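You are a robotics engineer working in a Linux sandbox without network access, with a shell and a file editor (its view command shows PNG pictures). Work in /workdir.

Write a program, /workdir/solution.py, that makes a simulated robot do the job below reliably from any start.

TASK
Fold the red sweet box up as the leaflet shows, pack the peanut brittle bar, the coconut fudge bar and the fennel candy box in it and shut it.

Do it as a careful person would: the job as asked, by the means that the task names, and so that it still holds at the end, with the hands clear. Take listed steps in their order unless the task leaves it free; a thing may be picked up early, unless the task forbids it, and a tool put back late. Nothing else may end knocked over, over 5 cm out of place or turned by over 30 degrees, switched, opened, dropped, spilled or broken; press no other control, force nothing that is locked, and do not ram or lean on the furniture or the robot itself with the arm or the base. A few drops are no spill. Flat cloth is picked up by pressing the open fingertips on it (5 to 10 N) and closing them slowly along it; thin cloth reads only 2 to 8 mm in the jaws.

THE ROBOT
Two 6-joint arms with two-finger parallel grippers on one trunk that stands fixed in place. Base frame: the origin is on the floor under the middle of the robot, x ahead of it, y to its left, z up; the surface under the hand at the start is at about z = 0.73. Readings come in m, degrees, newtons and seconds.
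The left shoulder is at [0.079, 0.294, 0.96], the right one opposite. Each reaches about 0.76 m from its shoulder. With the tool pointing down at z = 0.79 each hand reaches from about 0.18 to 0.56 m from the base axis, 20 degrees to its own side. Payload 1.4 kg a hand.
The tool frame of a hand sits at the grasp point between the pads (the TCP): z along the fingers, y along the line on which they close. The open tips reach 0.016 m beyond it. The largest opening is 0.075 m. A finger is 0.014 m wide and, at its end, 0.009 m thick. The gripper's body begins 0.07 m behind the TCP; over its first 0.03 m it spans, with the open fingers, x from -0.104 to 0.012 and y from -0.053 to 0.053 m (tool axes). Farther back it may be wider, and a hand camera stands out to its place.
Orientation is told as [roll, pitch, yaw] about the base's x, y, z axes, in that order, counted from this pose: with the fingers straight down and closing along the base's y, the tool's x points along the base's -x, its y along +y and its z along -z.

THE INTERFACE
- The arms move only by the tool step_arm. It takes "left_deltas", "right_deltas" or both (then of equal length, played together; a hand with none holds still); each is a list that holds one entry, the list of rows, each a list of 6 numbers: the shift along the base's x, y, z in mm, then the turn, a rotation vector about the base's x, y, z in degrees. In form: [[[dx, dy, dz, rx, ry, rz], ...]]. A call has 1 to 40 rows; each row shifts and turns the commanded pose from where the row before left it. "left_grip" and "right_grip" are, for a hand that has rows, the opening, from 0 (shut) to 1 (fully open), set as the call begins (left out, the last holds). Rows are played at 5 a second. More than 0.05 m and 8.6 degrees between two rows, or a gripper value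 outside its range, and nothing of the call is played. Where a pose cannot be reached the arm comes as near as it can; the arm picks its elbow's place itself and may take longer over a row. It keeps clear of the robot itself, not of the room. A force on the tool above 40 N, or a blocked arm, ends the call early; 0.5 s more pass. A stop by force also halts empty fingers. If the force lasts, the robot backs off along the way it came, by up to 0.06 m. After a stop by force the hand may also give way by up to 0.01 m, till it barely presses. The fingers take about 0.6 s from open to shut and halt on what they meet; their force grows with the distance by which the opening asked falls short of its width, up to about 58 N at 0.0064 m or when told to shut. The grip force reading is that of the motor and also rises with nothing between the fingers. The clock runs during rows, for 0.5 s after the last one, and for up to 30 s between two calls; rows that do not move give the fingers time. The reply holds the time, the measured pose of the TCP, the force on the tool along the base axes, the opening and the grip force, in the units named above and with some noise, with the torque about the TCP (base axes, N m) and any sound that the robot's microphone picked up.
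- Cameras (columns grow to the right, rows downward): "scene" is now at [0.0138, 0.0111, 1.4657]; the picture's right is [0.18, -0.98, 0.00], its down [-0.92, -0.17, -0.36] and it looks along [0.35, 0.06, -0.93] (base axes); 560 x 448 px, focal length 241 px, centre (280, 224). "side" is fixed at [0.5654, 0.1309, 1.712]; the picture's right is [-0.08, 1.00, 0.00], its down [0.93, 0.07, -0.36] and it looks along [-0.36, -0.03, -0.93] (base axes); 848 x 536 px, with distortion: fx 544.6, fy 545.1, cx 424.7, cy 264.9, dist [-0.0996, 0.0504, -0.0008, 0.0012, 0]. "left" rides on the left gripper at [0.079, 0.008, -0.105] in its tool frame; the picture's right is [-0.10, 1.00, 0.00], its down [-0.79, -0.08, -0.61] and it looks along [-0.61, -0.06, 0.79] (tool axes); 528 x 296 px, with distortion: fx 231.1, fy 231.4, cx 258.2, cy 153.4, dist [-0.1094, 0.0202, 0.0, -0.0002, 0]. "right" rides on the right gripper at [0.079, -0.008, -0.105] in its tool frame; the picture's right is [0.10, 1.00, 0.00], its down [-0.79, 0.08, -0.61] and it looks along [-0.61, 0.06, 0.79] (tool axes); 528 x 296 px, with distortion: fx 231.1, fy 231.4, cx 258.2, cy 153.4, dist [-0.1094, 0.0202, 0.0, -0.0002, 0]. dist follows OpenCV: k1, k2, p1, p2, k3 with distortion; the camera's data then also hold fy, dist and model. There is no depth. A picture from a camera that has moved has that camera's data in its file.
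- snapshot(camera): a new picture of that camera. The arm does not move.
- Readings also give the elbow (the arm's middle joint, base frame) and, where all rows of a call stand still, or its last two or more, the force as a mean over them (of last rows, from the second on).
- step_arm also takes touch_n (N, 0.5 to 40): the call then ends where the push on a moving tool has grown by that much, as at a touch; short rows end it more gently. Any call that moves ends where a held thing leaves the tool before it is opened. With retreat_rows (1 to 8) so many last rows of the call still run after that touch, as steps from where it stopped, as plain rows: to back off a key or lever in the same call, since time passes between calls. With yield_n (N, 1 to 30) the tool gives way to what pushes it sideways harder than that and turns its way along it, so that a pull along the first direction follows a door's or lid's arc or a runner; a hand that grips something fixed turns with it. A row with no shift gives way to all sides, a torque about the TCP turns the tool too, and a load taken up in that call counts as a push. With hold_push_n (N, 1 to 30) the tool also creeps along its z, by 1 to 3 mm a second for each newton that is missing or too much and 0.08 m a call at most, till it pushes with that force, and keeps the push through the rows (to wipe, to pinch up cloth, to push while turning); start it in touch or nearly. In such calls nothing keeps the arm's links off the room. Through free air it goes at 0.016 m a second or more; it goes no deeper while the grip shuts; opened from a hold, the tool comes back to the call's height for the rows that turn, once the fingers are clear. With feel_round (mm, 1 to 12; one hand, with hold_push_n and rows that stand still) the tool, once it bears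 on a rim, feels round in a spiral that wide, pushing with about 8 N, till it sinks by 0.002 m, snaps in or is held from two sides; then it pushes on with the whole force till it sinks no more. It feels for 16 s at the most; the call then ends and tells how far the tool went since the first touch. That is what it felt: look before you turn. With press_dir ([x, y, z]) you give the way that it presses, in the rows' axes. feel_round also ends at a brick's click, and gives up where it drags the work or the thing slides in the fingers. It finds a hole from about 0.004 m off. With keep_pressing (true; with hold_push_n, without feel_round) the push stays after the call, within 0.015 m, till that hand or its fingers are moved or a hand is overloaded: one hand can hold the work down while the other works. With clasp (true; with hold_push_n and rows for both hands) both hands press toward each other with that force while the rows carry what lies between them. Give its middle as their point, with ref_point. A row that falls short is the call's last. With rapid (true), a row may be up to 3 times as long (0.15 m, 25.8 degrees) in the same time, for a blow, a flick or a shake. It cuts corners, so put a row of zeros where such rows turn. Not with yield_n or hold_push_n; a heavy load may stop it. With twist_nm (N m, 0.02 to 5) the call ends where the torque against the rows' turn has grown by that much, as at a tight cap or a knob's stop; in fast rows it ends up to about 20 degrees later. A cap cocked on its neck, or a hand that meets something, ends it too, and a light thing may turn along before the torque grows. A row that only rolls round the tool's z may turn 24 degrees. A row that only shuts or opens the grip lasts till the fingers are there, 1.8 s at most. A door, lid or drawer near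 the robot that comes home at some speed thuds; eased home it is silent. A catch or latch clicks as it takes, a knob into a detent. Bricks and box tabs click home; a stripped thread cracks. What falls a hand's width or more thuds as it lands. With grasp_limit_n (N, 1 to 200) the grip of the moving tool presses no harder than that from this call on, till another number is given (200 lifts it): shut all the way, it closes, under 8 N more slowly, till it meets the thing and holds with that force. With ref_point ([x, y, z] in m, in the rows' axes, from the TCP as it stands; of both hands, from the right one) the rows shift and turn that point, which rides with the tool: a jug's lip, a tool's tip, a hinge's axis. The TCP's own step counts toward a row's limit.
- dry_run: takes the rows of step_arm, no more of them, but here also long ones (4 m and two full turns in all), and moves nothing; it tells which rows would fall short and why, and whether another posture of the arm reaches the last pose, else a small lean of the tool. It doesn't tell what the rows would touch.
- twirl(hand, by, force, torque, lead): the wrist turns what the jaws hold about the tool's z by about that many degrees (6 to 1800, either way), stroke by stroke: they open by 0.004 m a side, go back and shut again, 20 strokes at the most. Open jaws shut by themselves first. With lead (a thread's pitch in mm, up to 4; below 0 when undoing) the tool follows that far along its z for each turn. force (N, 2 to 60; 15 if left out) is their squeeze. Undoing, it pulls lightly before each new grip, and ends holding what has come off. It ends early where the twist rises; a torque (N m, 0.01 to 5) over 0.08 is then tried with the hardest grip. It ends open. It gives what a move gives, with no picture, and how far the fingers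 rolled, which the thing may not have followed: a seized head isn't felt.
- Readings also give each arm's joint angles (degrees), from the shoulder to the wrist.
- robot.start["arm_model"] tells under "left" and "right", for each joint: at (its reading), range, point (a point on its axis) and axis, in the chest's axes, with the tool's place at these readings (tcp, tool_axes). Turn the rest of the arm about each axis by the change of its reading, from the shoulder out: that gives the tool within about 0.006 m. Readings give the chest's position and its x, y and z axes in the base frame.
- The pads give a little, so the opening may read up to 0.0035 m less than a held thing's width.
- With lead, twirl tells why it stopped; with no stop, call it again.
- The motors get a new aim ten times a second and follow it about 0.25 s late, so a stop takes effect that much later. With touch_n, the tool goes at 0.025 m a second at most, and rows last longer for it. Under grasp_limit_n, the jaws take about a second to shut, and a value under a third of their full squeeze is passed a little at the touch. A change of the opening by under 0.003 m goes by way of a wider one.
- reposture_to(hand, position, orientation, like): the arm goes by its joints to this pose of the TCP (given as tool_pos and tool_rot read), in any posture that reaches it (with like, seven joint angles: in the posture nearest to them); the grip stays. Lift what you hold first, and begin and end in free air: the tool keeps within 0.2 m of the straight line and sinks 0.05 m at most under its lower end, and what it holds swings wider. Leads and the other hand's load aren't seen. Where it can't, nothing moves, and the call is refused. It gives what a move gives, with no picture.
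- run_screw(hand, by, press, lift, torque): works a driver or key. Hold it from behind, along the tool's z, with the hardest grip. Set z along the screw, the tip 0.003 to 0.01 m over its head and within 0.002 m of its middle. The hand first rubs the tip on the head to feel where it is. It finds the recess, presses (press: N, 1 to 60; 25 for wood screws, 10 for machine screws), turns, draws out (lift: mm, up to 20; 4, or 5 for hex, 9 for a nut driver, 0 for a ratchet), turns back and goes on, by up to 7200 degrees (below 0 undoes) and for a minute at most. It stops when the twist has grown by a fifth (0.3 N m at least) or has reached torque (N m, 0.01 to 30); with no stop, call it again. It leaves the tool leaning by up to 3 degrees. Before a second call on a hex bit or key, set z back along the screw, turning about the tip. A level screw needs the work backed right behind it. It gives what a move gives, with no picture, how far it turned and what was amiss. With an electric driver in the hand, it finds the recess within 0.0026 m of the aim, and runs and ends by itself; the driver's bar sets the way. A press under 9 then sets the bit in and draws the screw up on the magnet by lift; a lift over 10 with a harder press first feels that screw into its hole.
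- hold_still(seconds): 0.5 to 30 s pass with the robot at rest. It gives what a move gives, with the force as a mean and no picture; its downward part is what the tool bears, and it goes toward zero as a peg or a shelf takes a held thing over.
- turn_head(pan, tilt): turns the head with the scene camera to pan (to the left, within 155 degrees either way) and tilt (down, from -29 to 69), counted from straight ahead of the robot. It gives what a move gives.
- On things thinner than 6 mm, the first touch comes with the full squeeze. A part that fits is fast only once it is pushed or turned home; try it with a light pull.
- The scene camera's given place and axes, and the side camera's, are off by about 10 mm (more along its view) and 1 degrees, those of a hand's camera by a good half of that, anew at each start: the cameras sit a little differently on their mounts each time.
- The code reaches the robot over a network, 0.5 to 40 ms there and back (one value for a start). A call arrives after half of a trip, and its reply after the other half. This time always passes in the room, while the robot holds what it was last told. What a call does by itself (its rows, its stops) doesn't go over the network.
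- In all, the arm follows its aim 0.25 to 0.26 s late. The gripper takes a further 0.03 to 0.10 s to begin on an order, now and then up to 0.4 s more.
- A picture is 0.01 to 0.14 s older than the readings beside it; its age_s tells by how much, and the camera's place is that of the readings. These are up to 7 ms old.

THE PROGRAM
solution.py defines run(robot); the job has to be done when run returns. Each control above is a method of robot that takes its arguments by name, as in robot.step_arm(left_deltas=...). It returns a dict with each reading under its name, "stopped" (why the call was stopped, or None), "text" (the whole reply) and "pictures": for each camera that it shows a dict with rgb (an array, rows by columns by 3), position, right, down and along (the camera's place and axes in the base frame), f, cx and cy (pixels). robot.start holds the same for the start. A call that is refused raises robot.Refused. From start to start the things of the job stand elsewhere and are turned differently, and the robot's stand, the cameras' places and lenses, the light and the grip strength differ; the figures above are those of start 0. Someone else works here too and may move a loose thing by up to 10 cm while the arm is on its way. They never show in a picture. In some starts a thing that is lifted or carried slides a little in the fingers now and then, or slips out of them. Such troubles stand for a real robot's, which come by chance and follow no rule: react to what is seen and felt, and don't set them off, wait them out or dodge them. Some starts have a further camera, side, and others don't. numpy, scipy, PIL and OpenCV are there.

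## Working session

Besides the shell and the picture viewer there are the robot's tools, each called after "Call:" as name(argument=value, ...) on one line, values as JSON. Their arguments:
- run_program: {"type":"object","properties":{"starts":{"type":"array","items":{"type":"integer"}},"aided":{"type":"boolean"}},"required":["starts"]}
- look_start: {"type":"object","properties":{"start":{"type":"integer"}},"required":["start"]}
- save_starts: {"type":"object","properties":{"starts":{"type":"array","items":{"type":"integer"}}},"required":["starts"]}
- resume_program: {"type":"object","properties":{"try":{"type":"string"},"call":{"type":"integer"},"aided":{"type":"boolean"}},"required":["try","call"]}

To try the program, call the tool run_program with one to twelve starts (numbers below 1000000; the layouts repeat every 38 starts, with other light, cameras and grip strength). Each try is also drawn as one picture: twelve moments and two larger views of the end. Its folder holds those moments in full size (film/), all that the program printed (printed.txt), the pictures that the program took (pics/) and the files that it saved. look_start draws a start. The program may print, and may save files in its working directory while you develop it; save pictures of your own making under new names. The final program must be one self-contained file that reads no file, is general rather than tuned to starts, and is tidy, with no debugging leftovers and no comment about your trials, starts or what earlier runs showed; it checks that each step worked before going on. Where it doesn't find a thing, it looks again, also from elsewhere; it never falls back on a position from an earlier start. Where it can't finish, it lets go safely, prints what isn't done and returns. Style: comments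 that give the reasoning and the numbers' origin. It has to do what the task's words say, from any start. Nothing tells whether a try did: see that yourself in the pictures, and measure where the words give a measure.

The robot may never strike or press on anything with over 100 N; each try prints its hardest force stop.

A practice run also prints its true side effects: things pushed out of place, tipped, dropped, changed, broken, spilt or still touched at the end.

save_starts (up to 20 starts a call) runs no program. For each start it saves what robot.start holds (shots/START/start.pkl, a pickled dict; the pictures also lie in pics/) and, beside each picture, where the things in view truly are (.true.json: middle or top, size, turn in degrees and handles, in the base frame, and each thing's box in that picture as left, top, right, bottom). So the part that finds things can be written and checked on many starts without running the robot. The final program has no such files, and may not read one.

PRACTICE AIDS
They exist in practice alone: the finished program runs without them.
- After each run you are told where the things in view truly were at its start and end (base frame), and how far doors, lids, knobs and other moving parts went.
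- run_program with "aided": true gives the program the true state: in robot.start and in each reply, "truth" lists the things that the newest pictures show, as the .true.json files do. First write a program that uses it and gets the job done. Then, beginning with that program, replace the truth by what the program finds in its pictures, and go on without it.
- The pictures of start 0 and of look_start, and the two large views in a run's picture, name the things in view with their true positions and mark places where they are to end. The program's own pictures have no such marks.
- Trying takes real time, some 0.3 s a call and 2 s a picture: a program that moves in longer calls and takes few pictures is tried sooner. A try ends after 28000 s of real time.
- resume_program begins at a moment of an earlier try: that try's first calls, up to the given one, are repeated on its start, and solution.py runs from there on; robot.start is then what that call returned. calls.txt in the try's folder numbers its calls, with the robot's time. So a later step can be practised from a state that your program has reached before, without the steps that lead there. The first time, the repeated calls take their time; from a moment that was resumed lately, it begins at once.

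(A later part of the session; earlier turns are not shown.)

```bash
cd /workdir; cat src/10_geometry.py src/20_blank.py src/30_arm.py; cat build.py
```

```text
"""Fold the red sweet box (a roll-end tray with a tuck lid), pack the three sweets in it and shut it.

Lengths are in mm, angles in degrees, forces in N. The world frame is the robot's base frame with z = 0 on the
table. Poses are 4 x 4 matrices, and most functions take whole arrays of them.

The box frame has its origin in the middle of the box's floor, y toward the lid and x toward the right side wall.
The box is symmetric, so every move is written for the right hand and the right side; the left hand plays it mirrored.
"""
from functools import partial
from heapq import heappop, heappush

import cv2
import numpy as np
from scipy.ndimage import distance_transform_edt, map_coordinates
from scipy.optimize import least_squares
from scipy.spatial import cKDTree
from scipy.spatial.transform import Rotation

DEG = np.pi / 180
TABLE = 730                 # height of the table in the base frame
RIGHT, LEFT = 1, -1
EYE = np.eye(4)
X, Y, Z = np.eye(3)


class Trouble(Exception):
    """A step did not go as planned: the hands let go, and the program looks again before it goes on."""


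class OutOfReach(Trouble):
    """An arm could not get where it was sent."""


# ---------------------------------------------------------------------------------------------------- geometry

def sin(a):
    return np.sin(a * DEG)


def cos(a):
    return np.cos(a * DEG)


def atan2(y, x):
    return np.arctan2(y, x) / DEG


def wrap(a):
    return (a + 180) % 360 - 180


def norm(v):
    return np.linalg.norm(v, axis=-1)


def unit(v):
    return v / np.maximum(norm(v), 1e-9)[..., None]


def dot(a, b):
    return (a * b).sum(-1)


def vector(*parts):
    return np.stack(np.broadcast_arrays(*parts), -1).astype(float)


def twist(axis, point=(0, 0, 0)):
    """Generator of the turns about a line."""
    matrix = np.zeros((4, 4))
    matrix[:3, :3] = np.cross(np.eye(3), axis)
    matrix[:3, 3] = -matrix[:3, :3] @ point
    return matrix


def screw(generator, angle):
    angle = np.asarray(angle)[..., None, None]
    return EYE + sin(angle) * generator + (1 - cos(angle)) * (generator @ generator)


TWISTS = [twist(axis) for axis in (X, Y, Z)]


def rx(angle):
    return screw(TWISTS[0], angle)


def ry(angle):
    return screw(TWISTS[1], angle)


def rz(angle):
    return screw(TWISTS[2], angle)


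def shift(offset):
    pose = np.tile(EYE, np.shape(offset)[:-1] + (1, 1))
    pose[..., :3, 3] = offset
    return pose


def frame(x, y, z, origin=(0, 0, 0)):
    pose = shift(origin + 0. * z)
    pose[..., :3, :3] = np.stack([x, y, z], -1)
    return pose


def nudge(step):
    """Pose from a shift and a rotation vector (six numbers)."""
    pose = shift(step[..., :3])
    turns = Rotation.from_rotvec(step[..., 3:].reshape(-1, 3), degrees=True)
    pose[..., :3, :3] = turns.as_matrix().reshape(pose[..., :3, :3].shape)
    return pose


def difference(a, b):
    """The shift and the rotation vector that lead from pose b to pose a."""
    turn = a[..., :3, :3] @ np.swapaxes(b[..., :3, :3], -1, -2)
    turn = Rotation.from_matrix(turn.reshape(-1, 3, 3)).as_rotvec(degrees=True).reshape(turn.shape[:-1])
    return np.concatenate([a[..., :3, 3] - b[..., :3, 3], turn], -1)


def between(a, b, t):
    """Poses on the straight way from a to b."""
    part = nudge(np.multiply.outer(t, difference(b, a)))
    part[..., :3, :3] = part[..., :3, :3] @ a[:3, :3]
    part[..., :3, 3] += a[:3, 3]
    return part


inv = np.linalg.inv


def put(pose, points):
    """Points (one, or rows of them) carried by a pose or by an array of poses."""
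    if np.ndim(points) == 1:
        return pose[..., :3, :3] @ points + pose[..., :3, 3]
    return points @ np.swapaxes(pose[..., :3, :3], -1, -2) + pose[..., None, :3, 3]


def lying(x, y, yaw):
    """Pose of a thing on the table."""
    return shift(vector(x, y, 0)) @ rz(yaw)


def place_of(pose):
    return vector(pose[..., 0, 3], pose[..., 1, 3], atan2(pose[..., 1, 0], pose[..., 0, 0]))


def hull_of(points):
    """The outline of some points, seen from above."""
    return cv2.convexHull(points[:, :2].astype(np.float32))[:, 0]


class Grid:
    """Square cells over a rectangle; arrays over it are indexed by x, then y."""

    def __init__(self, low, high, cell):
        self.low, self.cell = np.array(low, float), cell
        xs, ys = (np.arange(a, b, cell) for a, b in zip(low, high))
        self.points = vector(xs[:, None], ys, 0)
        self.shape = np.array(self.points.shape[:2])

    def index(self, points):
        return (points[..., :2] - self.low) / self.cell

    def read(self, values, points):
        i = np.clip(np.rint(self.index(points)).astype(int), 0, self.shape - 1)
        return values[i[..., 0], i[..., 1]]

    def fill(self, *outlines):
        mask = np.zeros(self.shape, np.uint8)
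        for outline in outlines:
            cv2.fillPoly(mask, [np.rint(16 * self.index(outline)[:, ::-1]).astype(np.int32)], 1, shift=4)
        return mask > 0

    def distance(self, mask):
        """Distance from the marked cells; negative among them."""
        return self.cell * (distance_transform_edt(~mask) - distance_transform_edt(mask)).astype(np.float32)


# ---------------------------------------------------------------------------------------------------- the box

CARD = 3                    # thickness; the creases turn about the card's middle


def mirrored(outline):
    return [(-x, y) for x, y in outline[::-1]]


def whole(half):
    return half + mirrored(half)


# The flat blank, measured in rectified pictures. For each panel: its parent, a point of its crease, the direction
# from the crease to its free end, and its outline (counterclockwise). Angles are 0 when flat, positive folded in.
EAR = [(89.9, 62.8), (142, 62.8), (145.3, 65.5), (145.3, 106), (123, 119.5), (89.9, 122.5)]
PANELS = {
    'base': (None, (0, 59), -Y, whole([(93.3, -59), (93.3, 59)])),      # the lid's weight can rock the box back
    'front': ('base', (0, -59), -Y, whole([(0, -113.5), (7.4, -116.6), (10.5, -124), (89.9, -123.5), (89.9, -59)])),
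    'back': ('base', (0, 59), Y, whole([(89.9, 59), (89.9, 123.8)])),
    'lid': ('back', (0, 123.8), Y, whole([(82, 123.8), (82, 238.5)])),
    'flap': ('lid', (0, 238.5), Y, whole([(78.3, 238.5), (78.3, 279), (75.8, 288), (69, 294.8), (60, 297.3)])),
}
SIDE_PANELS = {
    'front ear': ('front', (89.9, 0), X, [(x, -y) for x, y in EAR[::-1]]),
    'back ear': ('back', (89.9, 0), X, EAR),
    'outer': ('base', (93.3, 0), X, [(93.3, -60.3), (158.3, -60.3), (158.3, 60.3), (93.3, 60.3)]),
    'top': ('outer', (158.3, 0), X, [(158.3, -56), (165.1, -56), (165.1, 56), (158.3, 56)]),
    'inner': ('top', (165.1, 0), X, [(165.1, -56), (228.5, -54), (228.5, 54), (165.1, 56)]),
    'wing': ('lid', (82, 0), X, [(82, 126.5), (95, 129.5), (108, 137.5), (124, 153.5), (138.5, 175),
                                 (138.5, 212.5), (82, 232)]),
}


def on_side(name, side):
    return 'left ' + name if side == LEFT and name in SIDE_PANELS else name


PANELS |= SIDE_PANELS
PANELS |= {on_side(name, LEFT): (on_side(parent, LEFT), (-x, y), -out, mirrored(outline))
           for name, (parent, (x, y), out, outline) in SIDE_PANELS.items()}
NAMES = list(PANELS)
PARENTS = [NAMES.index(parent or 'base') for parent, _, _, _ in PANELS.values()]
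OUTLINES = [vector(*np.transpose(outline), CARD / 2) for _, _, _, outline in PANELS.values()]
CREASES = np.array([twist(np.cross(out, Z), (*point, CARD / 2)) for _, point, out, _ in PANELS.values()])
RIDES_ON = np.eye(len(NAMES), dtype=bool)           # [i, j]: panel i moves when crease j turns
for child, parent in enumerate(PARENTS):
    RIDES_ON[child] |= RIDES_ON[parent]

SHEET = Grid((-290, -185), (290, 360), 1)
OUTSIDE = [SHEET.distance(SHEET.fill(outline)) for outline in OUTLINES]      # in-plane distance from each panel
MIDDLE = np.array([0, 59, 0.])                      # the flat blank's centre of area


def frames(angles):
    """For each panel, the pose that takes it from the flat blank to its folded place in the box frame."""
    poses = screw(CREASES, [angles.get(name, 0) for name in NAMES])
    for child in range(1, len(NAMES)):
        poses[child] = poses[PARENTS[child]] @ poses[child]
    return poses


def panel(name, angles):
    return frames(angles)[NAMES.index(name)]


def corners(angles):
    return np.vstack([put(pose, outline) for pose, outline in zip(frames(angles), OUTLINES)])


def card_distance(points, angles):
    """Distance from points in the box frame to the nearest panel."""
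    nearest = np.inf
    for pose, outside in zip(inv(frames(angles)), OUTSIDE):
        flat = put(pose, points)
        nearest = np.minimum(nearest, np.hypot(np.maximum(SHEET.read(outside, flat), 0), flat[..., 2] - CARD / 2))
    return nearest - CARD / 2


def edge_samples(spacing):
    """Points along all panel outlines, with their outward normals and their panels' numbers."""
    rows = []
    for number, outline in enumerate(OUTLINES):
        for a, b in zip(outline, np.roll(outline, -1, 0)):
            count = int(norm(b - a) / spacing)
            rows += [(*(a + (b - a) * (i + .5) / count), *np.cross(unit(b - a), Z), number) for i in range(count)]
    rows = np.array(rows)
    return rows[:, :3], rows[:, 3:6], rows[:, 6].astype(int)


EDGE_POINTS, EDGE_NORMALS, EDGE_PANELS = edge_samples(6)
EDGE_IS_CUT = np.min([SHEET.read(outside, EDGE_POINTS + 2 * EDGE_NORMALS) for outside in OUTSIDE], 0) > 0


def rim(angles):
    """Points every 24 mm along the card's cut edges, in the box frame."""
    poses, points = frames(angles)[EDGE_PANELS[EDGE_IS_CUT][::4]], EDGE_POINTS[EDGE_IS_CUT][::4]
    return dot(poses[:, :3, :3], points[:, None]) + poses[:, :3, 3]


# ---------------------------------------------------------------------------------------------------- the arms

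TIP = np.array([0, 0, 16.])         # middle of the fingertips, in the tool frame

# The joints are soft. These figures, per joint from the shoulder out, were fitted to the hand cameras' true places.
FRICTION = np.array([.27, .85, .6, .5, .42, .45])       # how far a moving joint trails its command
SAG = np.array([.03, -.1, .35, -.2, 0, .03])            # where it rests, counted from its command
SOFTNESS = 1 / DEG / np.array([72, 65, 80, 12, 12.5, 12.5])     # degrees for each N m of outer load
FLEX = np.array([0, .05, .01, .48, .86, .71])           # unread bending, degrees for each N m of the arm's weight
GIVE = np.array([.06, .07, .06, .07, .11, .1])          # unread share of the lag behind the command
MASSES = np.array([0, 1.4, 1, .5, .4, .6])              # kg, the link after each joint

# What differs from start to start, with its mean and spread: the six joints' zeros, the shift and turn of the
# shoulder, and the shift and turn of the tool.
ERROR_MEAN = np.array([0, 0, .3, 0, 0, 0, 0, 0, 0, 0, -.85, 0, 1.65, 0, 0, 0, 0, 0])
ERROR_SPREAD = np.array([.3, .4, .4, 3, 2, 3, 12, 4, 4, .2, .3, .2, .5, .5, .5, .3, .3, .3])


class Arm:
    """Where an arm truly is, and which commands put it where it should be."""

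    def __init__(self, side, start):
        self.side, self.name = side, 'right' if side == RIGHT else 'left'
        model = start['arm_model'][self.name]
        self.live = [0, 1, 3, 4, 5, 6]                  # the third of the seven listed joints is a dummy
        chest = Z * (1000 * start['chest position'][2] - TABLE)
        self.axes = unit(np.array(model['axis'], float)[self.live])
        self.pivots = 1000 * np.array(model['point'])[self.live] + chest
        self.twists = np.array([twist(axis, point) for axis, point in zip(self.axes, self.pivots)])
        self.zero = np.array(model['at'])[self.live]
        self.low, self.high = np.array(model['range'], float)[self.live].T
        self.low[2] = 17                                # the elbow is straight at 14 degrees
        left, _, right = np.linalg.svd(np.array(model['tool_axes']))
        self.tool = frame(*(left @ right), 1000 * np.array(model['tcp']) + chest)
        self.errors = ERROR_MEAN.copy()
        self.read(start)
        self.reset()

    def read(self, reply):
        roll, pitch, yaw = reply[self.name + '_tool_rot']
        position = 1000 * np.array(reply[self.name + '_tool_pos']) - TABLE * Z
        self.reported = shift(position) @ rz(yaw) @ ry(pitch) @ rx(roll) @ ry(180)
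        # The joints are told to 0.1 degree only, so they are trimmed to fit the finer tool position.
        self.listed = reply[self.name + '_joint angles']
        joints = np.array(self.listed)[self.live]
        pose, axes, points = self.forward(joints)
        lever = np.cross(axes, pose[:3, 3] - points) * DEG
        self.joints = joints + lever @ np.linalg.solve(lever.T @ lever + 12 * np.eye(3), position - pose[:3, 3])
        self.width = 1000 * reply[self.name + '_gripper_width']

    def reset(self):
        """After a stop the robot takes the measured pose as its command."""
        self.command, self.commanded = self.reported, self.joints
        self.planned, self.lead = self.joints, np.zeros(6)
        self.aim = self.pose()
        self.force, self.point = np.zeros(3), np.zeros(3)

    def forward(self, joints):
        """The ideal arm's tool pose, joint axes and a point on each axis."""
        links = screw(self.twists, joints - self.zero)
        for i in range(1, 6):
            links[..., i, :, :] = links[..., i - 1, :, :] @ links[..., i, :, :]
        axes = dot(links[..., :3, :3], self.axes[:, None])
        points = dot(links[..., :3, :3], self.pivots[:, None]) + links[..., :3, 3]
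        return links[..., 5, :, :] @ self.tool, axes, points

    def true(self, joints, lag=0, errors=None):
        """Like forward, with the arm's errors and its bending under its own weight."""
        errors = self.errors if errors is None else errors
        pose, axes, points = self.forward(joints)
        centres = (points + points[..., [0, 2, 3, 4, 4, 5], :]) / 2
        centres[..., 4, :], centres[..., 5, :] = points[..., 5, :], put(pose, -100 * Z)
        outward = np.triu(np.ones((6, 6))) * MASSES
        weight = -9.81e-3 * np.cross(axes, outward @ centres - outward.sum(1)[:, None] * points)[..., 2]
        lag = lag + np.zeros(6)
        play = .2 * np.tanh(lag / .17) * (np.arange(6) == 0)        # backlash of the first joint
        pose, axes, points = self.forward(joints + errors[..., :6] + FLEX * weight + GIVE * lag + play)
        shoulder = shift(self.pivots[0]) @ nudge(errors[..., 6:12]) @ shift(-self.pivots[0])
        return shoulder @ pose @ nudge(errors[..., 12:]), axes, points

    def pose(self):
        return self.true(self.joints, self.joints - self.commanded)[0]

    def inverse(self, pose):
        """Joint readings for tool poses in closed form, good to a degree or so. The lengths are the arm model's."""
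        x, y, z = np.moveaxis(pose[..., :3, :3], -1, 0)
        wrist = put(pose, np.array([-44, 0, -166.3])) - self.errors[6:9] - (*self.pivots[0, :2], self.pivots[1, 2])
        bearing = atan2(wrist[..., 1], wrist[..., 0])
        out, across = vector(cos(bearing), sin(bearing), 0), vector(-sin(bearing), cos(bearing), 0)
        pitch = atan2(dot(z, out), z[..., 2]) % 360
        ahead = cos(pitch)[..., None] * out - sin(pitch)[..., None] * Z
        u, v = norm(wrist[..., :2]) - 20 - 74 * sin(pitch), wrist[..., 2] - 74 * cos(pitch)
        upper, fore, crook = 264, np.hypot(60, 245), atan2(60, 245)
        stretch = (u * u + v * v - upper ** 2 - fore ** 2) / (2 * upper * fore)
        bend = np.arccos(np.clip(stretch, -1, 1)) / DEG
        shoulder = atan2(u, v) - atan2(fore * sin(bend), upper + fore * cos(bend))
        elbow = bend + crook
        joints = vector(self.side * bearing, shoulder, elbow - 200 * np.maximum(stretch - 1, 0),
                        pitch - shoulder - elbow, np.arccos(np.clip(self.side * dot(z, across), -1, 1)) / DEG,
                        self.side * atan2(-dot(ahead, y), dot(ahead, x)))
        return joints - self.errors[:6]

    def margin(self, joints):
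        """Degrees to the nearest joint limit. Those of a nearly straight elbow give little reach, and count half."""
        to_limits = np.minimum(joints - self.low, self.high - joints)[..., [0, 1, 3, 4, 5]].min(-1)
        return np.minimum(to_limits, np.minimum((joints[..., 2] - 25) / 2, self.high[2] - joints[..., 2]))

    def solve(self, poses, lag=0, joints=None):
        """Joint readings at which the tool truly has these poses, and by how much each pose is missed."""
        joints = self.inverse(poses) if joints is None else joints
        weights = np.array([1, 1, 1, 3.5, 3.5, 3.5])                # a degree counts as 3.5 mm
        for _ in range(10):
            joints = np.clip(joints, self.low + .6, self.high - .6)
            pose, axes, points = self.true(joints, lag)
            miss = difference(poses, pose) * weights
            if np.abs(miss).max() < .05:
                break
            effect = np.concatenate([np.cross(axes, pose[..., None, :3, 3] - points) * DEG, axes], -1) * weights
            pull = dot(effect, miss[..., None, :])
            effect[np.where(pull > 0, self.high - joints, joints - self.low) < .61] = 0     # it stays at its limit
            damping = .003 + .04 * norm(miss)[..., None, None]      # keeps a stretched arm from overshooting
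            normal = effect @ np.swapaxes(effect, -1, -2) + damping * np.eye(6)
            joints = joints + np.clip(np.linalg.solve(normal, effect @ miss[..., None])[..., 0], -15, 15)
        return np.clip(joints, self.low + .6, self.high - .6), norm(miss)

    def torques(self, joints, force, point):
        """N m at each joint for a force at a point of the tool."""
        pose, axes, points = self.forward(joints)
        return np.cross(axes, put(pose, point)[..., None, :] - points) @ force / 1000

    def pressing(self, poses, force):
        """The poses that have to be commanded for the fingertips to press down with this force."""
        joints = self.inverse(poses)
        return self.true(joints + SOFTNESS * self.torques(joints, -force * Z, TIP))[0]

    def rows(self, poses, force, point):
        """Rows for step_arm that take the tool through the poses while its push changes to the given force.

        Each joint is commanded ahead by its friction, in the direction in which it moves, and by its share of the
        force: that is all that makes the soft arm arrive within a millimetre, or press with a known force.
        """
        joints, miss = self.solve(poses, -self.lead)
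        if miss.max() > 20:
            raise OutOfReach(f'the {self.name} arm cannot reach')
        share = np.linspace(0, 1, len(poses) + 1)[1:, None]
        load = SOFTNESS * ((1 - share) * self.torques(joints, self.force, self.point)
                           + share * self.torques(joints, force, point))
        joints = self.solve(poses, -self.lead - load, joints)[0]
        pressing = self.force.any()
        last = self.planned if pressing else self.joints
        leads = [self.lead if pressing else self.commanded - self.joints + SAG]
        for change in np.diff(np.vstack([last, joints]), axis=0):
            leads.append(np.clip(leads[-1] + 4 * change, -FRICTION, FRICTION))
        joints = self.solve(poses, -np.array(leads[1:]) - load, joints)[0]
        commanded = np.clip(joints + leads[1:] + load - SAG, self.low + .6, self.high - .6)
        commands = np.concatenate([[self.command], self.forward(commanded)[0]])
        self.command, self.commanded, self.planned, self.lead = commands[-1], commanded[-1], joints[-1], leads[-1]
        self.aim, self.force, self.point = poses[-1], force, point
        rows = difference(commands[1:], commands[:-1])
        parts = 1 + np.maximum(norm(rows[:, :3]) / 49, norm(rows[:, 3:]) / 8.5).astype(int)     # a row's limits
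        return np.repeat(rows / parts[:, None], parts, 0)

import glob,sys
def text(): return '\n\n'.join(open(f).read().rstrip('\n')+'\n' for f in sorted(glob.glob('/workdir/src/*.py')))
if __name__=='__main__':
    open('/workdir/built.py','w').write(text())
    if 'final' in sys.argv: open('/workdir/solution.py','w').write(text())
```

```bash
cd /workdir; sed -n '1,/^class Room/p' src/50_sight.py
```

```text
# ---------------------------------------------------------------------------------------------------- pictures

# Only the hand cameras are used: they are the ones that can be tied to the fingertips.
FOCAL, CENTRE, SIZE = 232, np.array([320, 184]), (640, 368)         # the pictures are redrawn without distortion


def camera_pose(picture):
    left, _, right = np.linalg.svd([picture['right'], picture['down'], picture['along']])
    return frame(*(left @ right), 1000 * np.array(picture['position']) - TABLE * Z)


def project(camera, points):
    local = (points - camera[:3, 3]) @ camera[:3, :3]
    return FOCAL * local[..., :2] / np.maximum(local[..., 2:], 10) + CENTRE


def look_up(image, pixels):
    return image[np.clip(pixels[..., 1] + .5, 0, SIZE[1] - 1).astype(int),
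                 np.clip(pixels[..., 0] + .5, 0, SIZE[0] - 1).astype(int)]


def blend(image, pixels):
    return cv2.remap(image, pixels.astype(np.float32), None, cv2.INTER_LINEAR, borderMode=cv2.BORDER_REPLICATE)


def disc(radius):
    return cv2.getStructuringElement(cv2.MORPH_ELLIPSE, (2 * radius + 1, 2 * radius + 1))


def grown(mask, radius):
    return (cv2.dilate if radius > 0 else cv2.erode)(mask.astype(np.uint8), disc(abs(radius))) > 0


def shadow(camera, *parts):
    """The pixels that convex sets of points cover."""
    mask = np.zeros(SIZE[::-1], np.uint8)
    for points in parts:
        points = points[(points - camera[:3, 3]) @ camera[:3, 2] > 10]
        if len(points) > 2:
            cv2.fillConvexPoly(mask, cv2.convexHull(np.rint(8 * project(camera, points)).astype(np.int32)), 1, shift=3)
    return mask > 0


class View:
    """A picture from a hand, with the state of the arms when it was taken."""

    def __init__(self, hand, picture):
        self.side, self.joints, self.lag, self.width = hand.side, hand.joints, hand.joints - hand.commanded, hand.width
        lens = np.array([[picture['f'], 0, picture['cx'] - .5], [0, picture['fy'], picture['cy'] - .5], [0, 0, 1]])
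        ideal = np.array([[FOCAL, 0, CENTRE[0]], [0, FOCAL, CENTRE[1]], [0, 0, 1.]])
        source = cv2.initUndistortRectifyMap(lens, np.array(picture['dist'], float), None, ideal, SIZE, cv2.CV_32FC2)[0]
        self.rgb = cv2.remap(picture['rgb'], source, None, cv2.INTER_CUBIC, borderMode=cv2.BORDER_REPLICATE)
        self.border = ((source < 2) | (source > np.array(picture['rgb'].shape[1::-1]) - 3)).any(-1)
        self.border[[0, -1]] = self.border[:, [0, -1]] = True
        self.other = hand.other.bulk()
        self.develop()
        self.settle(hand)

    def develop(self):
        red, green, _ = np.moveaxis(self.rgb.astype(np.float32), -1, 0)
        self.redness = red - 1.1 * green                    # about nought on the table, the fingers and white paper
        self.card = cv2.blur(red - 1.8 * green, (3, 3)) > 4         # the orange and pink wrappers are paler than this

    def settle(self, hand):
        """Work out where the camera was and what the robot hid, from the hand's present calibration."""
        self.camera = hand.true(self.joints, self.lag)[0] @ hand.mount
        own = shadow(hand.mount, *hand_parts(self.width)[:3], hand.load)
        self.blind = self.border | grown(own, 3) | grown(shadow(self.camera, *self.other), 4)

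    def sees(self, points):
        return ~look_up(self.blind, project(self.camera, points))


def find_edges(image, camera, points, across, reach, floor):
    """How far (in pixels) along each direction the image falls off most sharply, and by what share of its level."""
    steps = np.arange(-reach - 3, reach + 3.1, .5)
    pixel = norm(points - camera[:3, 3]) / FOCAL
    profile = blend(image, project(camera, points[:, None] + across[:, None] * np.outer(pixel, steps)[..., None]))
    drop, steps = profile[:, 2:-6] - profile[:, 6:-2], steps[4:-4]
    share = drop / np.maximum(profile[:, :-8], floor)
    best = (share * np.exp(-(steps / reach) ** 2 / 2)).argmax(1)
    offset = steps[best]
    for _ in range(3):              # the edge is at the middle of the fall
        weight = np.maximum(drop, 1e-3) ** 3 * np.exp(-((steps - offset[:, None]) / 1.6) ** 4)
        offset = weight @ steps / weight.sum(1)
    return offset, share[np.arange(len(best)), best]


def robust_step(effects, misses, noise, scale, state, spread):
    """The change of a state that best explains the misses, with Cauchy weights and a prior of nought; its covariance."""
    effects, change = effects * spread, np.zeros(len(state))
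    for _ in range(5):
        weights = 1 / noise ** 2 / (1 + ((misses - effects @ change) / scale) ** 2)
        normal = effects.T @ (effects * weights[:, None]) + np.eye(len(state))
        change = np.linalg.solve(normal, effects.T @ (weights * misses) - state / spread)
    return change * spread, inv(normal) * np.outer(spread, spread)


def facing(along, sight, outward):
    """Unit vectors square to an edge and to the line of sight, on the outward side."""
    across = unit(np.cross(along, sight))
    return across * np.where(dot(across, outward) < 0, -1, 1)[:, None]


def twist_effects(points, across, centre):
    """How far a shift (mm) and a turn about the centre (degrees) move the points across their edges."""
    return np.hstack([across, np.cross(points - centre, across) * DEG])


def fit_mount(hand, views):
    """The camera's place in the tool frame, from the outlines of the open fingers. Its given place is 5 mm off."""
    outer = [(4.2, 3.3, 15), (6.4, 6.8, -14), (6, 19.1, -42)]       # ridges of the finger at +y, from its pad's plane
    inner = [(2, .1, 15.1), (-5.2, -.3, 14), (-18.7, 0, 0), (-30.4, .8, -13), (-52.2, 2.1, -38)]
    rows = []
    for side in (1, -1):
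        for ridge, outward in ((outer, side), (inner, -side)):
            ridge = (np.array(ridge) + Y * OPEN / 2) * (1, side, 1)
            for a, b in zip(ridge, ridge[1:]):
                count = int(norm(b - a) / 2.5)
                rows += [(a + (b - a) * (i + .5) / count, b - a, Y * outward) for i in range(count)]
    points, along, outward = np.swapaxes(rows, 0, 1)
    across = facing(along, hand.mount[:3, 3] - points, outward)
    dark = -cv2.GaussianBlur(np.mean([np.sqrt(view.rgb + np.float32(4)).sum(-1) for view in views], 0), (0, 0), .8)

    trials = vector(*np.mgrid[-15:16, -15:16, -18:19:3]).reshape(-1, 3) @ hand.mount[:3, :3].T
    inside, outside = (blend(dark, project(hand.mount, points + gap * across + trials[:, None])) for gap in (-.7, .7))
    state = np.r_[trials[np.sqrt(np.maximum(inside - outside, 0)).sum(1).argmax()], 0, 0, 0]
    for reach in (4, 3, 2.5):
        mount = inv(nudge(state)) @ hand.mount
        offset, fall = find_edges(dark, mount, points, across, reach, 1)
        pixel, good = norm(points - mount[:3, 3]) / FOCAL, fall > .6
        effects = twist_effects(points, across, 0) / pixel[:, None]
        state += robust_step(effects[good], offset[good], .6, .5, state, np.array([6, 6, 6, .45, .45, .45]))[0]
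    return inv(nudge(state)) @ hand.mount


# ---------------------------------------------------------------------------------------------------- seeing the box

def card_hits(eye, targets, poses):
    """For each panel and ray: where the ray meets it (0 at the eye, 1 at the ray's target), or infinity."""
    start, flat = put(inv(poses), eye)[:, None], put(inv(poses), targets)
    along = (CARD / 2 - start[..., 2]) / ((flat - start)[..., 2] + 1e-9)
    spots = start + along[..., None] * (flat - start)
    inside = np.array([SHEET.read(outside, spot) < 0 for outside, spot in zip(OUTSIDE, spots)])
    return np.where(inside & (along > 0), along, np.inf)


def visible_edges(camera, poses):
    """Points of the edges that a picture should show, the way out across each, their panels, and whether card lies behind."""
    own, eye = poses[EDGE_PANELS], camera[:3, 3]
    points = dot(own[:, :3, :3], EDGE_POINTS[:, None]) + own[:, :3, 3]
    up, outward, sight = own[:, :3, 2], dot(own[:, :3, :3], EDGE_NORMALS[:, None]), eye - points
    points = points + up * np.sign(dot(up, sight))[:, None] * CARD / 2
    across, distance = facing(np.cross(up, outward), sight, outward), norm(sight)
    pixel = distance[:, None] / FOCAL
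    within = card_hits(eye, points - 1.5 * pixel * across, poses)
    beyond = card_hits(eye, points + (1 + 2 * pixel) * across, poses)
    covered = np.isfinite(within).any(0)
    within[EDGE_PANELS, np.arange(len(points))] = np.inf
    in_front = np.minimum(within, beyond).min(0) > 1 - 5 / distance
    # A cut edge shows the card's pale core, so it can be seen against other panels as well.
    core_shows = EDGE_IS_CUT & (CARD * dot(outward, unit(sight)) > .8 * pixel[:, 0])
    backed_by_card = np.isfinite(beyond).any(0)
    good = covered & in_front & (~backed_by_card | core_shows | (EDGE_IS_CUT & (beyond.min(0) > 1 + 12 / distance)))
    return points[good], across[good], EDGE_PANELS[good], backed_by_card[good]


def crease_effects(poses, points, across, panels):
    """How far a degree at each crease moves the points across their edges."""
    turns = poses @ CREASES @ inv(poses)
    return dot(put(turns, points), across).T * RIDES_ON[panels] * DEG


def stray_share(views, poses):
    """The share of the box's silhouette in which the views show no red."""
    models = [shadow(view.camera, *map(put, poses, OUTLINES)) & ~view.blind for view in views]
    return sum(grown(model & ~view.card, -2).sum() for model, view in zip(models, views)) / (np.sum(models) + 1)


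class Fit:
    """The box's pose and fold angles that best fit the edges in some views, near a guess with the given spreads."""

    def __init__(self, views, box, angles, box_spread, angle_spread=0, slack=(.8, .15), reaches=(10, 6, 4, 2.5, 2)):
        count = len(NAMES)
        # The state: a nudge of the box, the changes of the angles, and a small nudge for each view's own error.
        spread = np.r_[box_spread, angle_spread + np.zeros(count), np.tile(np.repeat(slack, 3), len(views))] + 1e-4
        state, self.guess = np.zeros(len(spread)), angles
        for reach in reaches:
            self.update(box, angles, state)
            rows = [np.zeros((0, len(state) + 3))]
            for number, view in enumerate(views):
                own = slice(6 + count + 6 * number, 12 + count + 6 * number)
                poses = self.nudged(self.box, state[own]) @ frames(self.angles)
                points, across, panels, on_red = visible_edges(view.camera, poses)
                pixel = norm(points - view.camera[:3, 3]) / FOCAL
                seen = view.sees(points + 2 * pixel[:, None] * across) & view.sees(points - 2 * pixel[:, None] * across)
                if seen.any():
                    points, across, panels, pixel = points[seen], across[seen], panels[seen], pixel[seen]
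                    offset, fall = find_edges(view.redness, view.camera, points, across, reach, 25)
                    inward, rise = find_edges(view.redness, view.camera, points, -across, reach, 25)
                    rising = on_red[seen] & (fall < .2) & (rise > fall)      # a shaded panel before a lit one
                    offset, fall = np.where(rising, -inward, offset), np.where(rising, rise, fall)
                    effects = np.zeros((len(points), len(state)))
                    effects[:, :6] = effects[:, own] = twist_effects(points, across, self.box[:3, 3])
                    effects[:, 6:6 + count] = crease_effects(poses, points, across, panels)
                    good = (fall > .15) & view.sees(points + (offset * pixel)[:, None] * across)
                    rows.append(np.c_[effects, offset * pixel, pixel, good])
            rows = np.vstack(rows)
            effects, misses, pixel, good = rows[:, :-3], rows[:, -3], rows[:, -2], rows[:, -1] > 0
            # Neighbouring points err alike, so each counts as no better than a pixel and a millimetre.
            change, self.covariance = robust_step(effects[good], misses[good], pixel[good] + 1, pixel[good] * reach / 4,
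                                                  state, spread)
            state += change
        self.update(box, angles, state)
        matched = good & (np.abs(misses - effects @ change) < .6 * pixel + .7)
        self.matched, self.share = matched.sum(), matched.sum() / max(len(rows), 1)
        self.doubt = np.sqrt(np.diag(self.covariance))[:6 + count]
        telling = (effects[:, 6:6 + count] / pixel[:, None]) ** 2
        self.support = dict(zip(NAMES, matched @ telling / (telling.sum(0) + .05)))     # the same share for each crease
        self.stray = stray_share(views, self.box @ frames(self.angles))
        self.score = self.matched - (~matched).sum() / 3 - 1500 * self.stray
        self.sound = self.share > .62 and self.stray < .015 and self.matched > 50 * len(views)

    @staticmethod
    def nudged(box, step):
        return moved(nudge(np.r_[0, 0, 0, step[3:]]) @ moved(box, -box[:3, 3]), box[:3, 3] + step[:3])

    def update(self, box, angles, state):
        self.box = self.nudged(box, state[:6])
        self.angles = {name: angles.get(name, 0) + change for name, change in zip(NAMES, state[6:])}
        self.angles['lid'] = min(self.angles['lid'], 93)        # then it lies on the side walls


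def search_box(views, angles, place, reach, turn):
    """Rough poses, within reach and turn of a place, at which the silhouette has red inside and none outside; best first."""
    images = [cv2.GaussianBlur(np.where(view.card, 1., -1) * ~view.blind, (0, 0), 2) for view in views]

    def scan(centre, step, count, yaws):
        offsets = step * vector(*np.mgrid[-count:count + 1, -count:count + 1], 0).reshape(-1, 3)
        for yaw in yaws:
            scores = 0
            for view, image in zip(views, images):
                points, across, _, on_red = visible_edges(view.camera, lying(*centre + Z * yaw) @ frames(angles))
                points, across = points[~on_red][::3] + offsets[:, None], across[~on_red][::3] * (2 + step / 1.5)
                scores = scores + sum(weight * look_up(image, project(view.camera, points + side * across)).sum(1)
                                      for side, weight in ((-1, 1), (1, -.7)))
            yield scores.max(), *(centre + offsets[scores.argmax()] + Z * yaw)

    rough = np.array(list(scan(place, 14, int(reach / 14), np.arange(-turn, turn + 1, 8))))
    peaks = rough[(rough[:, 0] >= np.roll(rough[:, 0], 1)) & (rough[:, 0] >= np.roll(rough[:, 0], -1))]
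    fine = [max(scan(peak[1:], 3.5, 5, np.arange(-8, 9, 2))) for peak in peaks[np.argsort(-peaks[:, 0])[:4]]]
    return [lying(*place) for _, *place in sorted(fine, reverse=True)]


# ---------------------------------------------------------------------------------------------------- table and sweets

FLOOR = Grid((-100, -800), (1000, 800), 4)
# Size and hue of the sweets, the longest first. Hue is the direction of the colour defined below.
SWEETS = {'peanut brittle bar': ((105, 42, 16), -52), 'coconut fudge bar': ((90, 44, 17), 22),
          'fennel candy box': ((70, 46, 18), -135)}


def colours(view, blur=3):
    """log(red / green) and log(blue / green): less the table's, that is free of shadows and colour casts."""
    logs = np.log(cv2.blur(view.rgb.astype(np.float32), (blur, blur)) + 2)
    return logs[..., [0, 2]] - logs[..., 1:2]


def wrapper(name, view, tint, in_box):
    """The pixels that have the colour of a sweet's wrapper. Blur makes a colour paler, but keeps its hue."""
    colour = colours(view) - tint - (.1 * in_box, 0)        # the light in the box is redder
    hue = wrap(atan2(colour[..., 1], colour[..., 0]) - SWEETS[name][1])
    card = colour[..., 0] > .65 if in_box else grown(view.card, 3)
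    return (np.abs(hue) < 32 - 4 * in_box) & (norm(colour) > .2) & ~card & ~view.blind


def on_floor(views, images, height=0):
    """The mean of the images over the views that see each cell of the table."""
    total, count = 0, 1e-3
    for view, image in zip(views, images):
        pixels = project(view.camera, FLOOR.points + Z * height)
        seen = ~look_up(view.blind, pixels) & (norm(FLOOR.points - view.camera[:3, 3]) < 700)
        total, count = total + seen * look_up(image, pixels), count + seen
    return total / count


def peaks_of(values, blur, count):
    """Places of the highest hills in a map of the table."""
    values = cv2.GaussianBlur(values, (0, 0), blur / FLOOR.cell)
    tops = (values == cv2.dilate(values, disc(5))) & (values > .3 * values.max())
    return FLOOR.points[tops][np.argsort(-values[tops])[:count]]


def footprint(name, margin=0):
    length, width, _ = SWEETS[name][0]
    return vector([-1, 1, 1, -1], [-1, -1, 1, 1], 0) * (length / 2 + margin, width / 2 + margin, 0)


def solid(name):
    return np.vstack([footprint(name), footprint(name) + Z * SWEETS[name][0][2]])


def sweet_distance(name, pose, points):
    size = np.array(SWEETS[name][0])
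    return norm(np.maximum(np.abs(put(inv(pose), points) - Z * size / 2) - size / 2, 0))


def hulls(mask):
    """Convex hulls of a mask's patches: once with small gaps closed, once with gaps as wide as a label."""
    for patches in (grown(grown(mask, 3), -3), grown(grown(grown(grown(mask, -1), 1), 15), -15)):
        for outline in cv2.findContours(patches.astype(np.uint8), cv2.RETR_EXTERNAL, cv2.CHAIN_APPROX_SIMPLE)[0]:
            yield cv2.convexHull(outline)[:, 0]


def find_sweet(name, views, tints, base=0):
    """Where a sweet may lie, base mm over the table: pairs of a doubt in mm and a pose, the best first.

    The wrapper's colour runs round the label, so the hull of a patch of that colour is the sweet's silhouette.
    In the box, only the top face keeps its colour.
    """
    shape = solid(name)[4 if base else 0:] + base * Z
    (length, width, _), found = SWEETS[name][0], []
    ways = vector(cos(np.arange(0, 360, 10)), sin(np.arange(0, 360, 10))).T
    for view in views:
        eye = view.camera[:3, 3]
        mask = wrapper(name, view, tints[view.side], base > 0)
        lit = cv2.blur(view.rgb, (3, 3)).max(-1) > 28       # the noise on dark things has any hue
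        for hull in [*hulls(mask), *hulls(mask & lit)]:
            rays = unit(np.c_[(hull - CENTRE) / FOCAL, np.ones(len(hull))]) @ view.camera[:3, :3].T
            if rays[:, 2].max() > -.3:                      # too slanting a sight
                continue
            spots = eye + rays * (shape[:, 2].mean() - eye[2]) / rays[:, 2:]
            centre, sides, yaw = cv2.minAreaRect(spots[:, :2].astype(np.float32))
            if not .6 < sides[0] * sides[1] / length / width < 3.5:
                continue
            pixel, extents = norm(spots.mean(0) - eye) / FOCAL, (hull @ ways).max(0)

            def misses(place):
                seen = project(view.camera, put(lying(*place), shape))
                return pixel * ((seen @ ways).max(0) - extents)

            fit = min((least_squares(misses, (*centre, yaw + turn), loss='soft_l1', max_nfev=15) for turn in (0, 90)),
                      key=lambda fit: fit.cost)
            if np.abs(fit.fun).mean() < 2 + pixel:
                found.append((np.abs(fit.fun).mean() + 2 * pixel, moved(lying(*fit.x), base * Z)))
    return sorted(found, key=lambda option: option[0])


class Room:
```

```bash
cd /workdir; for f in runs/{095,097,102}_start*/log.txt; do echo -n "$f "; grep -E "tuck_lid" $f | grep "F\[ *0\. *1\.5" | head -6 | sed -E 's/.*err\[ *(-?[0-9]+) +(-?[0-9]+) +(-?[0-9]+)\].*/\2,\3/' | tr '\n' ' '; echo; done | grep ","; grep -h TROUBLE runs/{097,102}_start*/log.txt | sed -E "s/^[0-9]+ [0-9]+s TROUBLE //; s/:[0-9]+//g" | cut -c1-200 | sort | uniq -c | sort -rn
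```

```text
runs/095_start10/log.txt 8,4 8,6 5,5 2,4 2,-3 
runs/095_start11/log.txt 4,2 7,2 7,4 5,1 8,1 6,-2 
runs/095_start22/log.txt 4,0 5,2 4,0 3,-1 9,9 9,-3 
runs/095_start6/log.txt 11,7 8,6 6,7 6,4 8,0 
runs/095_start8/log.txt 7,3 7,5 7,6 7,2 6,1 5,-1 
runs/097_start24/log.txt 9,6 11,4 13,12 17,21 9,-6 9,-4 
runs/097_start35/log.txt 9,5 6,5 7,6 5,2 6,0 
runs/102_start13/log.txt 8,6 4,3 5,4 3,2 9,2 9,2 
runs/102_start15/log.txt 3,1 7,7 5,1 4,1 5,1 4,-1 
runs/102_start19/log.txt 3,3 0,0 3,-4 4,-2 8,-2 
runs/102_start27/log.txt 6,2 5,2 5,3 4,1 5,0 
runs/102_start29/log.txt 8,3 5,2 5,4 5,2 6,0 
runs/102_start31/log.txt 7,2 4,0 4,3 0,0 2,-1 
runs/102_start36/log.txt 2,1 -3,-1 0,-5 1,-3 4,-2 
runs/102_start37/log.txt 3,-2 6,4 3,2 4,2 5,2 6,-1 
     12 Trouble('the box does not look as it should') ['look']
     10 Trouble('the coconut fudge bar is not to be seen') ['counted', 'pack', 'spot']
      8 Trouble('stopped in row 9 (right hand): the arm was blocked; the commanded pose is now the measured one') ['counted', 'fold_back', 'play', 'move', 'go']
      6 Trouble('the peanut brittle bar is not to be seen') ['counted', 'pack', 'spot']
      4 Trouble('the jaws missed the card') ['counted', 'fold_ear', 'fold_ear', 'arrange', 'hold', 'shut_jaws']
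      3 Trouble('the coconut fudge bar slipped out') ['counted', 'pack', 'transfer']
      3 Trouble('stopped in row 1 (right hand): the force on the tool passed its limit at 40 N (the readings are from after the stop); the commanded pose is now the measured one') ['counted', 'fold_back', 'pl
      3 OutOfReach('the left hand finds no clear way') ['counted', 'fold_ear', 'approach', 'travel']
      2 Trouble('stopped in row 2 (right hand): the force on the tool passed its limit at 40 N (the readings are from after the stop); the commanded pose is now the measured one') ['counted', 'shut_lid', 'tuc
      2 Trouble('stopped in row 2 (right hand): the force on the tool passed its limit at 40 N (the readings are from after the stop); the commanded pose is now the measured one') ['counted', 'fold_front', 'p
      2 OutOfReach('the right hand finds no clear way') ['counted', 'fold_ear', 'approach', 'travel']
      2 OutOfReach('the left hand fell short') ['counted', 'pack', 'transfer', 'go']
      1 Trouble('the peanut brittle bar slipped out') ['counted', 'fold_back', 'overfolding_place', 'make_way', 'set_aside', 'transfer']
      1 Trouble('the peanut brittle bar is not to be seen') ['counted', 'pack', 'set_aside', 'spot']
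      1 Trouble('the peanut brittle bar has moved') ['counted', 'fold_front', 'lay_out', 'shove', 'make_way', 'set_aside', 'transfer']
      1 Trouble('the jaws missed the coconut fudge bar') ['counted', 'fold_ear', 'fold_ear', 'arrange', 'make_way', 'set_aside', 'transfer']
      1 Trouble('the jaws missed the card') ['counted', 'fold_ear', 'fold_ear', 'arrange', 'bring', 'hold', 'shut_jaws']
      1 Trouble('the jaws missed the card') ['counted', 'fold_back', 'arrange', 'bring', 'hold', 'shut_jaws']
      1 Trouble('the fennel candy box slipped out') ['counted', 'pack', 'transfer']
      1 Trouble('the fennel candy box slipped out') ['counted', 'fold_ear', 'fold_ear', 'arrange', 'make_way', 'set_aside', 'transfer']
      1 Trouble('the fennel candy box slipped out') ['counted', 'fold_back', 'arrange', 'make_way', 'set_aside', 'transfer']
      1 Trouble('the coconut fudge bar slipped out') ['counted', 'fold_side', 'crease_side', 'arrange', 'make_way', 'set_aside', 'transfer']
      1 Trouble('the coconut fudge bar slipped out') ['counted', 'fold_ear', 'fold_ear', 'arrange', 'make_way', 'set_aside', 'transfer']
      1 Trouble('the box had to be towed') ['counted', 'fold_ear', 'tow']
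      1 Trouble('the box does not look as it should') ['counted', 'fold_wing', 'arrange', 'look']
      1 Trouble('stopped in row 9 (right hand): the arm was blocked (hand on something outside); the commanded pose is now the measured one') ['counted', 'fold_back', 'play', 'move', 'go']
      1 Trouble('stopped in row 6 (right hand): the arm was blocked; the commanded pose is now the measured one') ['counted', 'fold_ear', 'fold_ear', 'approach', 'travel', 'go']
      1 Trouble('stopped in row 4 (right hand): the force on the tool passed its limit at 42 N (the readings are from after the stop); the commanded pose is now the measured one') ['counted', 'fold_side', 'pr
      1 Trouble('stopped in row 3 (right hand): the force on the tool passed its limit at 40 N (the readings are from after the stop); the commanded pose is now the measured one') ['counted', 'fold_front', 'p
      1 Trouble('stopped in row 2 (left hand): the force on the tool passed its limit at 40 N (the readings are from after the stop); the commanded pose is now the measured one') ['counted', 'shut_lid', 'tuck
      1 Trouble('stopped in row 2 (left hand): the force on the tool passed its limit at 40 N (the readings are from after the stop); the commanded pose is now the measured one') ['counted', 'fold_front', 'pl
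      1 Trouble('stopped in row 11 (right hand): the arm was blocked (forearm on something outside); the commanded pose is now the measured one') ['counted', 'pack', 'transfer', 'travel', 'go']
      1 Trouble('stopped in row 1 (right hand): the force on the tool passed its limit at 40 N (the readings are from after the stop); the commanded pose is now the measured one') ['counted', 'fold_front', 'p
      1 Trouble('stopped in row 1 (left hand): the force on the tool passed its limit at 40 N (the readings are from after the stop); the commanded pose is now the measured one') ['counted', 'fold_front', 'pl
      1 Trouble('injected') ['counted', 'shut_lid', 'tuck_lid']
      1 OutOfReach('the right hand fell short') ['counted', 'fold_ear', 'fold_ear', 'approach', 'travel', 'go']
      1 OutOfReach('the right arm did not arrive') ['counted', 'pack', 'transfer', 'lower', 'check_arrival']
      1 OutOfReach('the right arm cannot reach') ['counted', 'fold_ear', 'fold_ear', 'arrange', 'bring', 'hold', 'approach', 'travel']
      1 OutOfReach('the left hand finds no clear way') ['counted', 'pack', 'transfer', 'travel']
      1 OutOfReach('the left hand finds no clear way') ['counted', 'fold_ear', 'fold_ear', 'approach', 'travel']
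      1 OutOfReach('the left hand fell short') ['counted', 'fold_side', 'crease_side', 'play', 'move', 'go']
      1 OutOfReach('the left hand fell short') ['counted', 'fold_ear', 'fold_ear', 'approach', 'travel', 'go']
```

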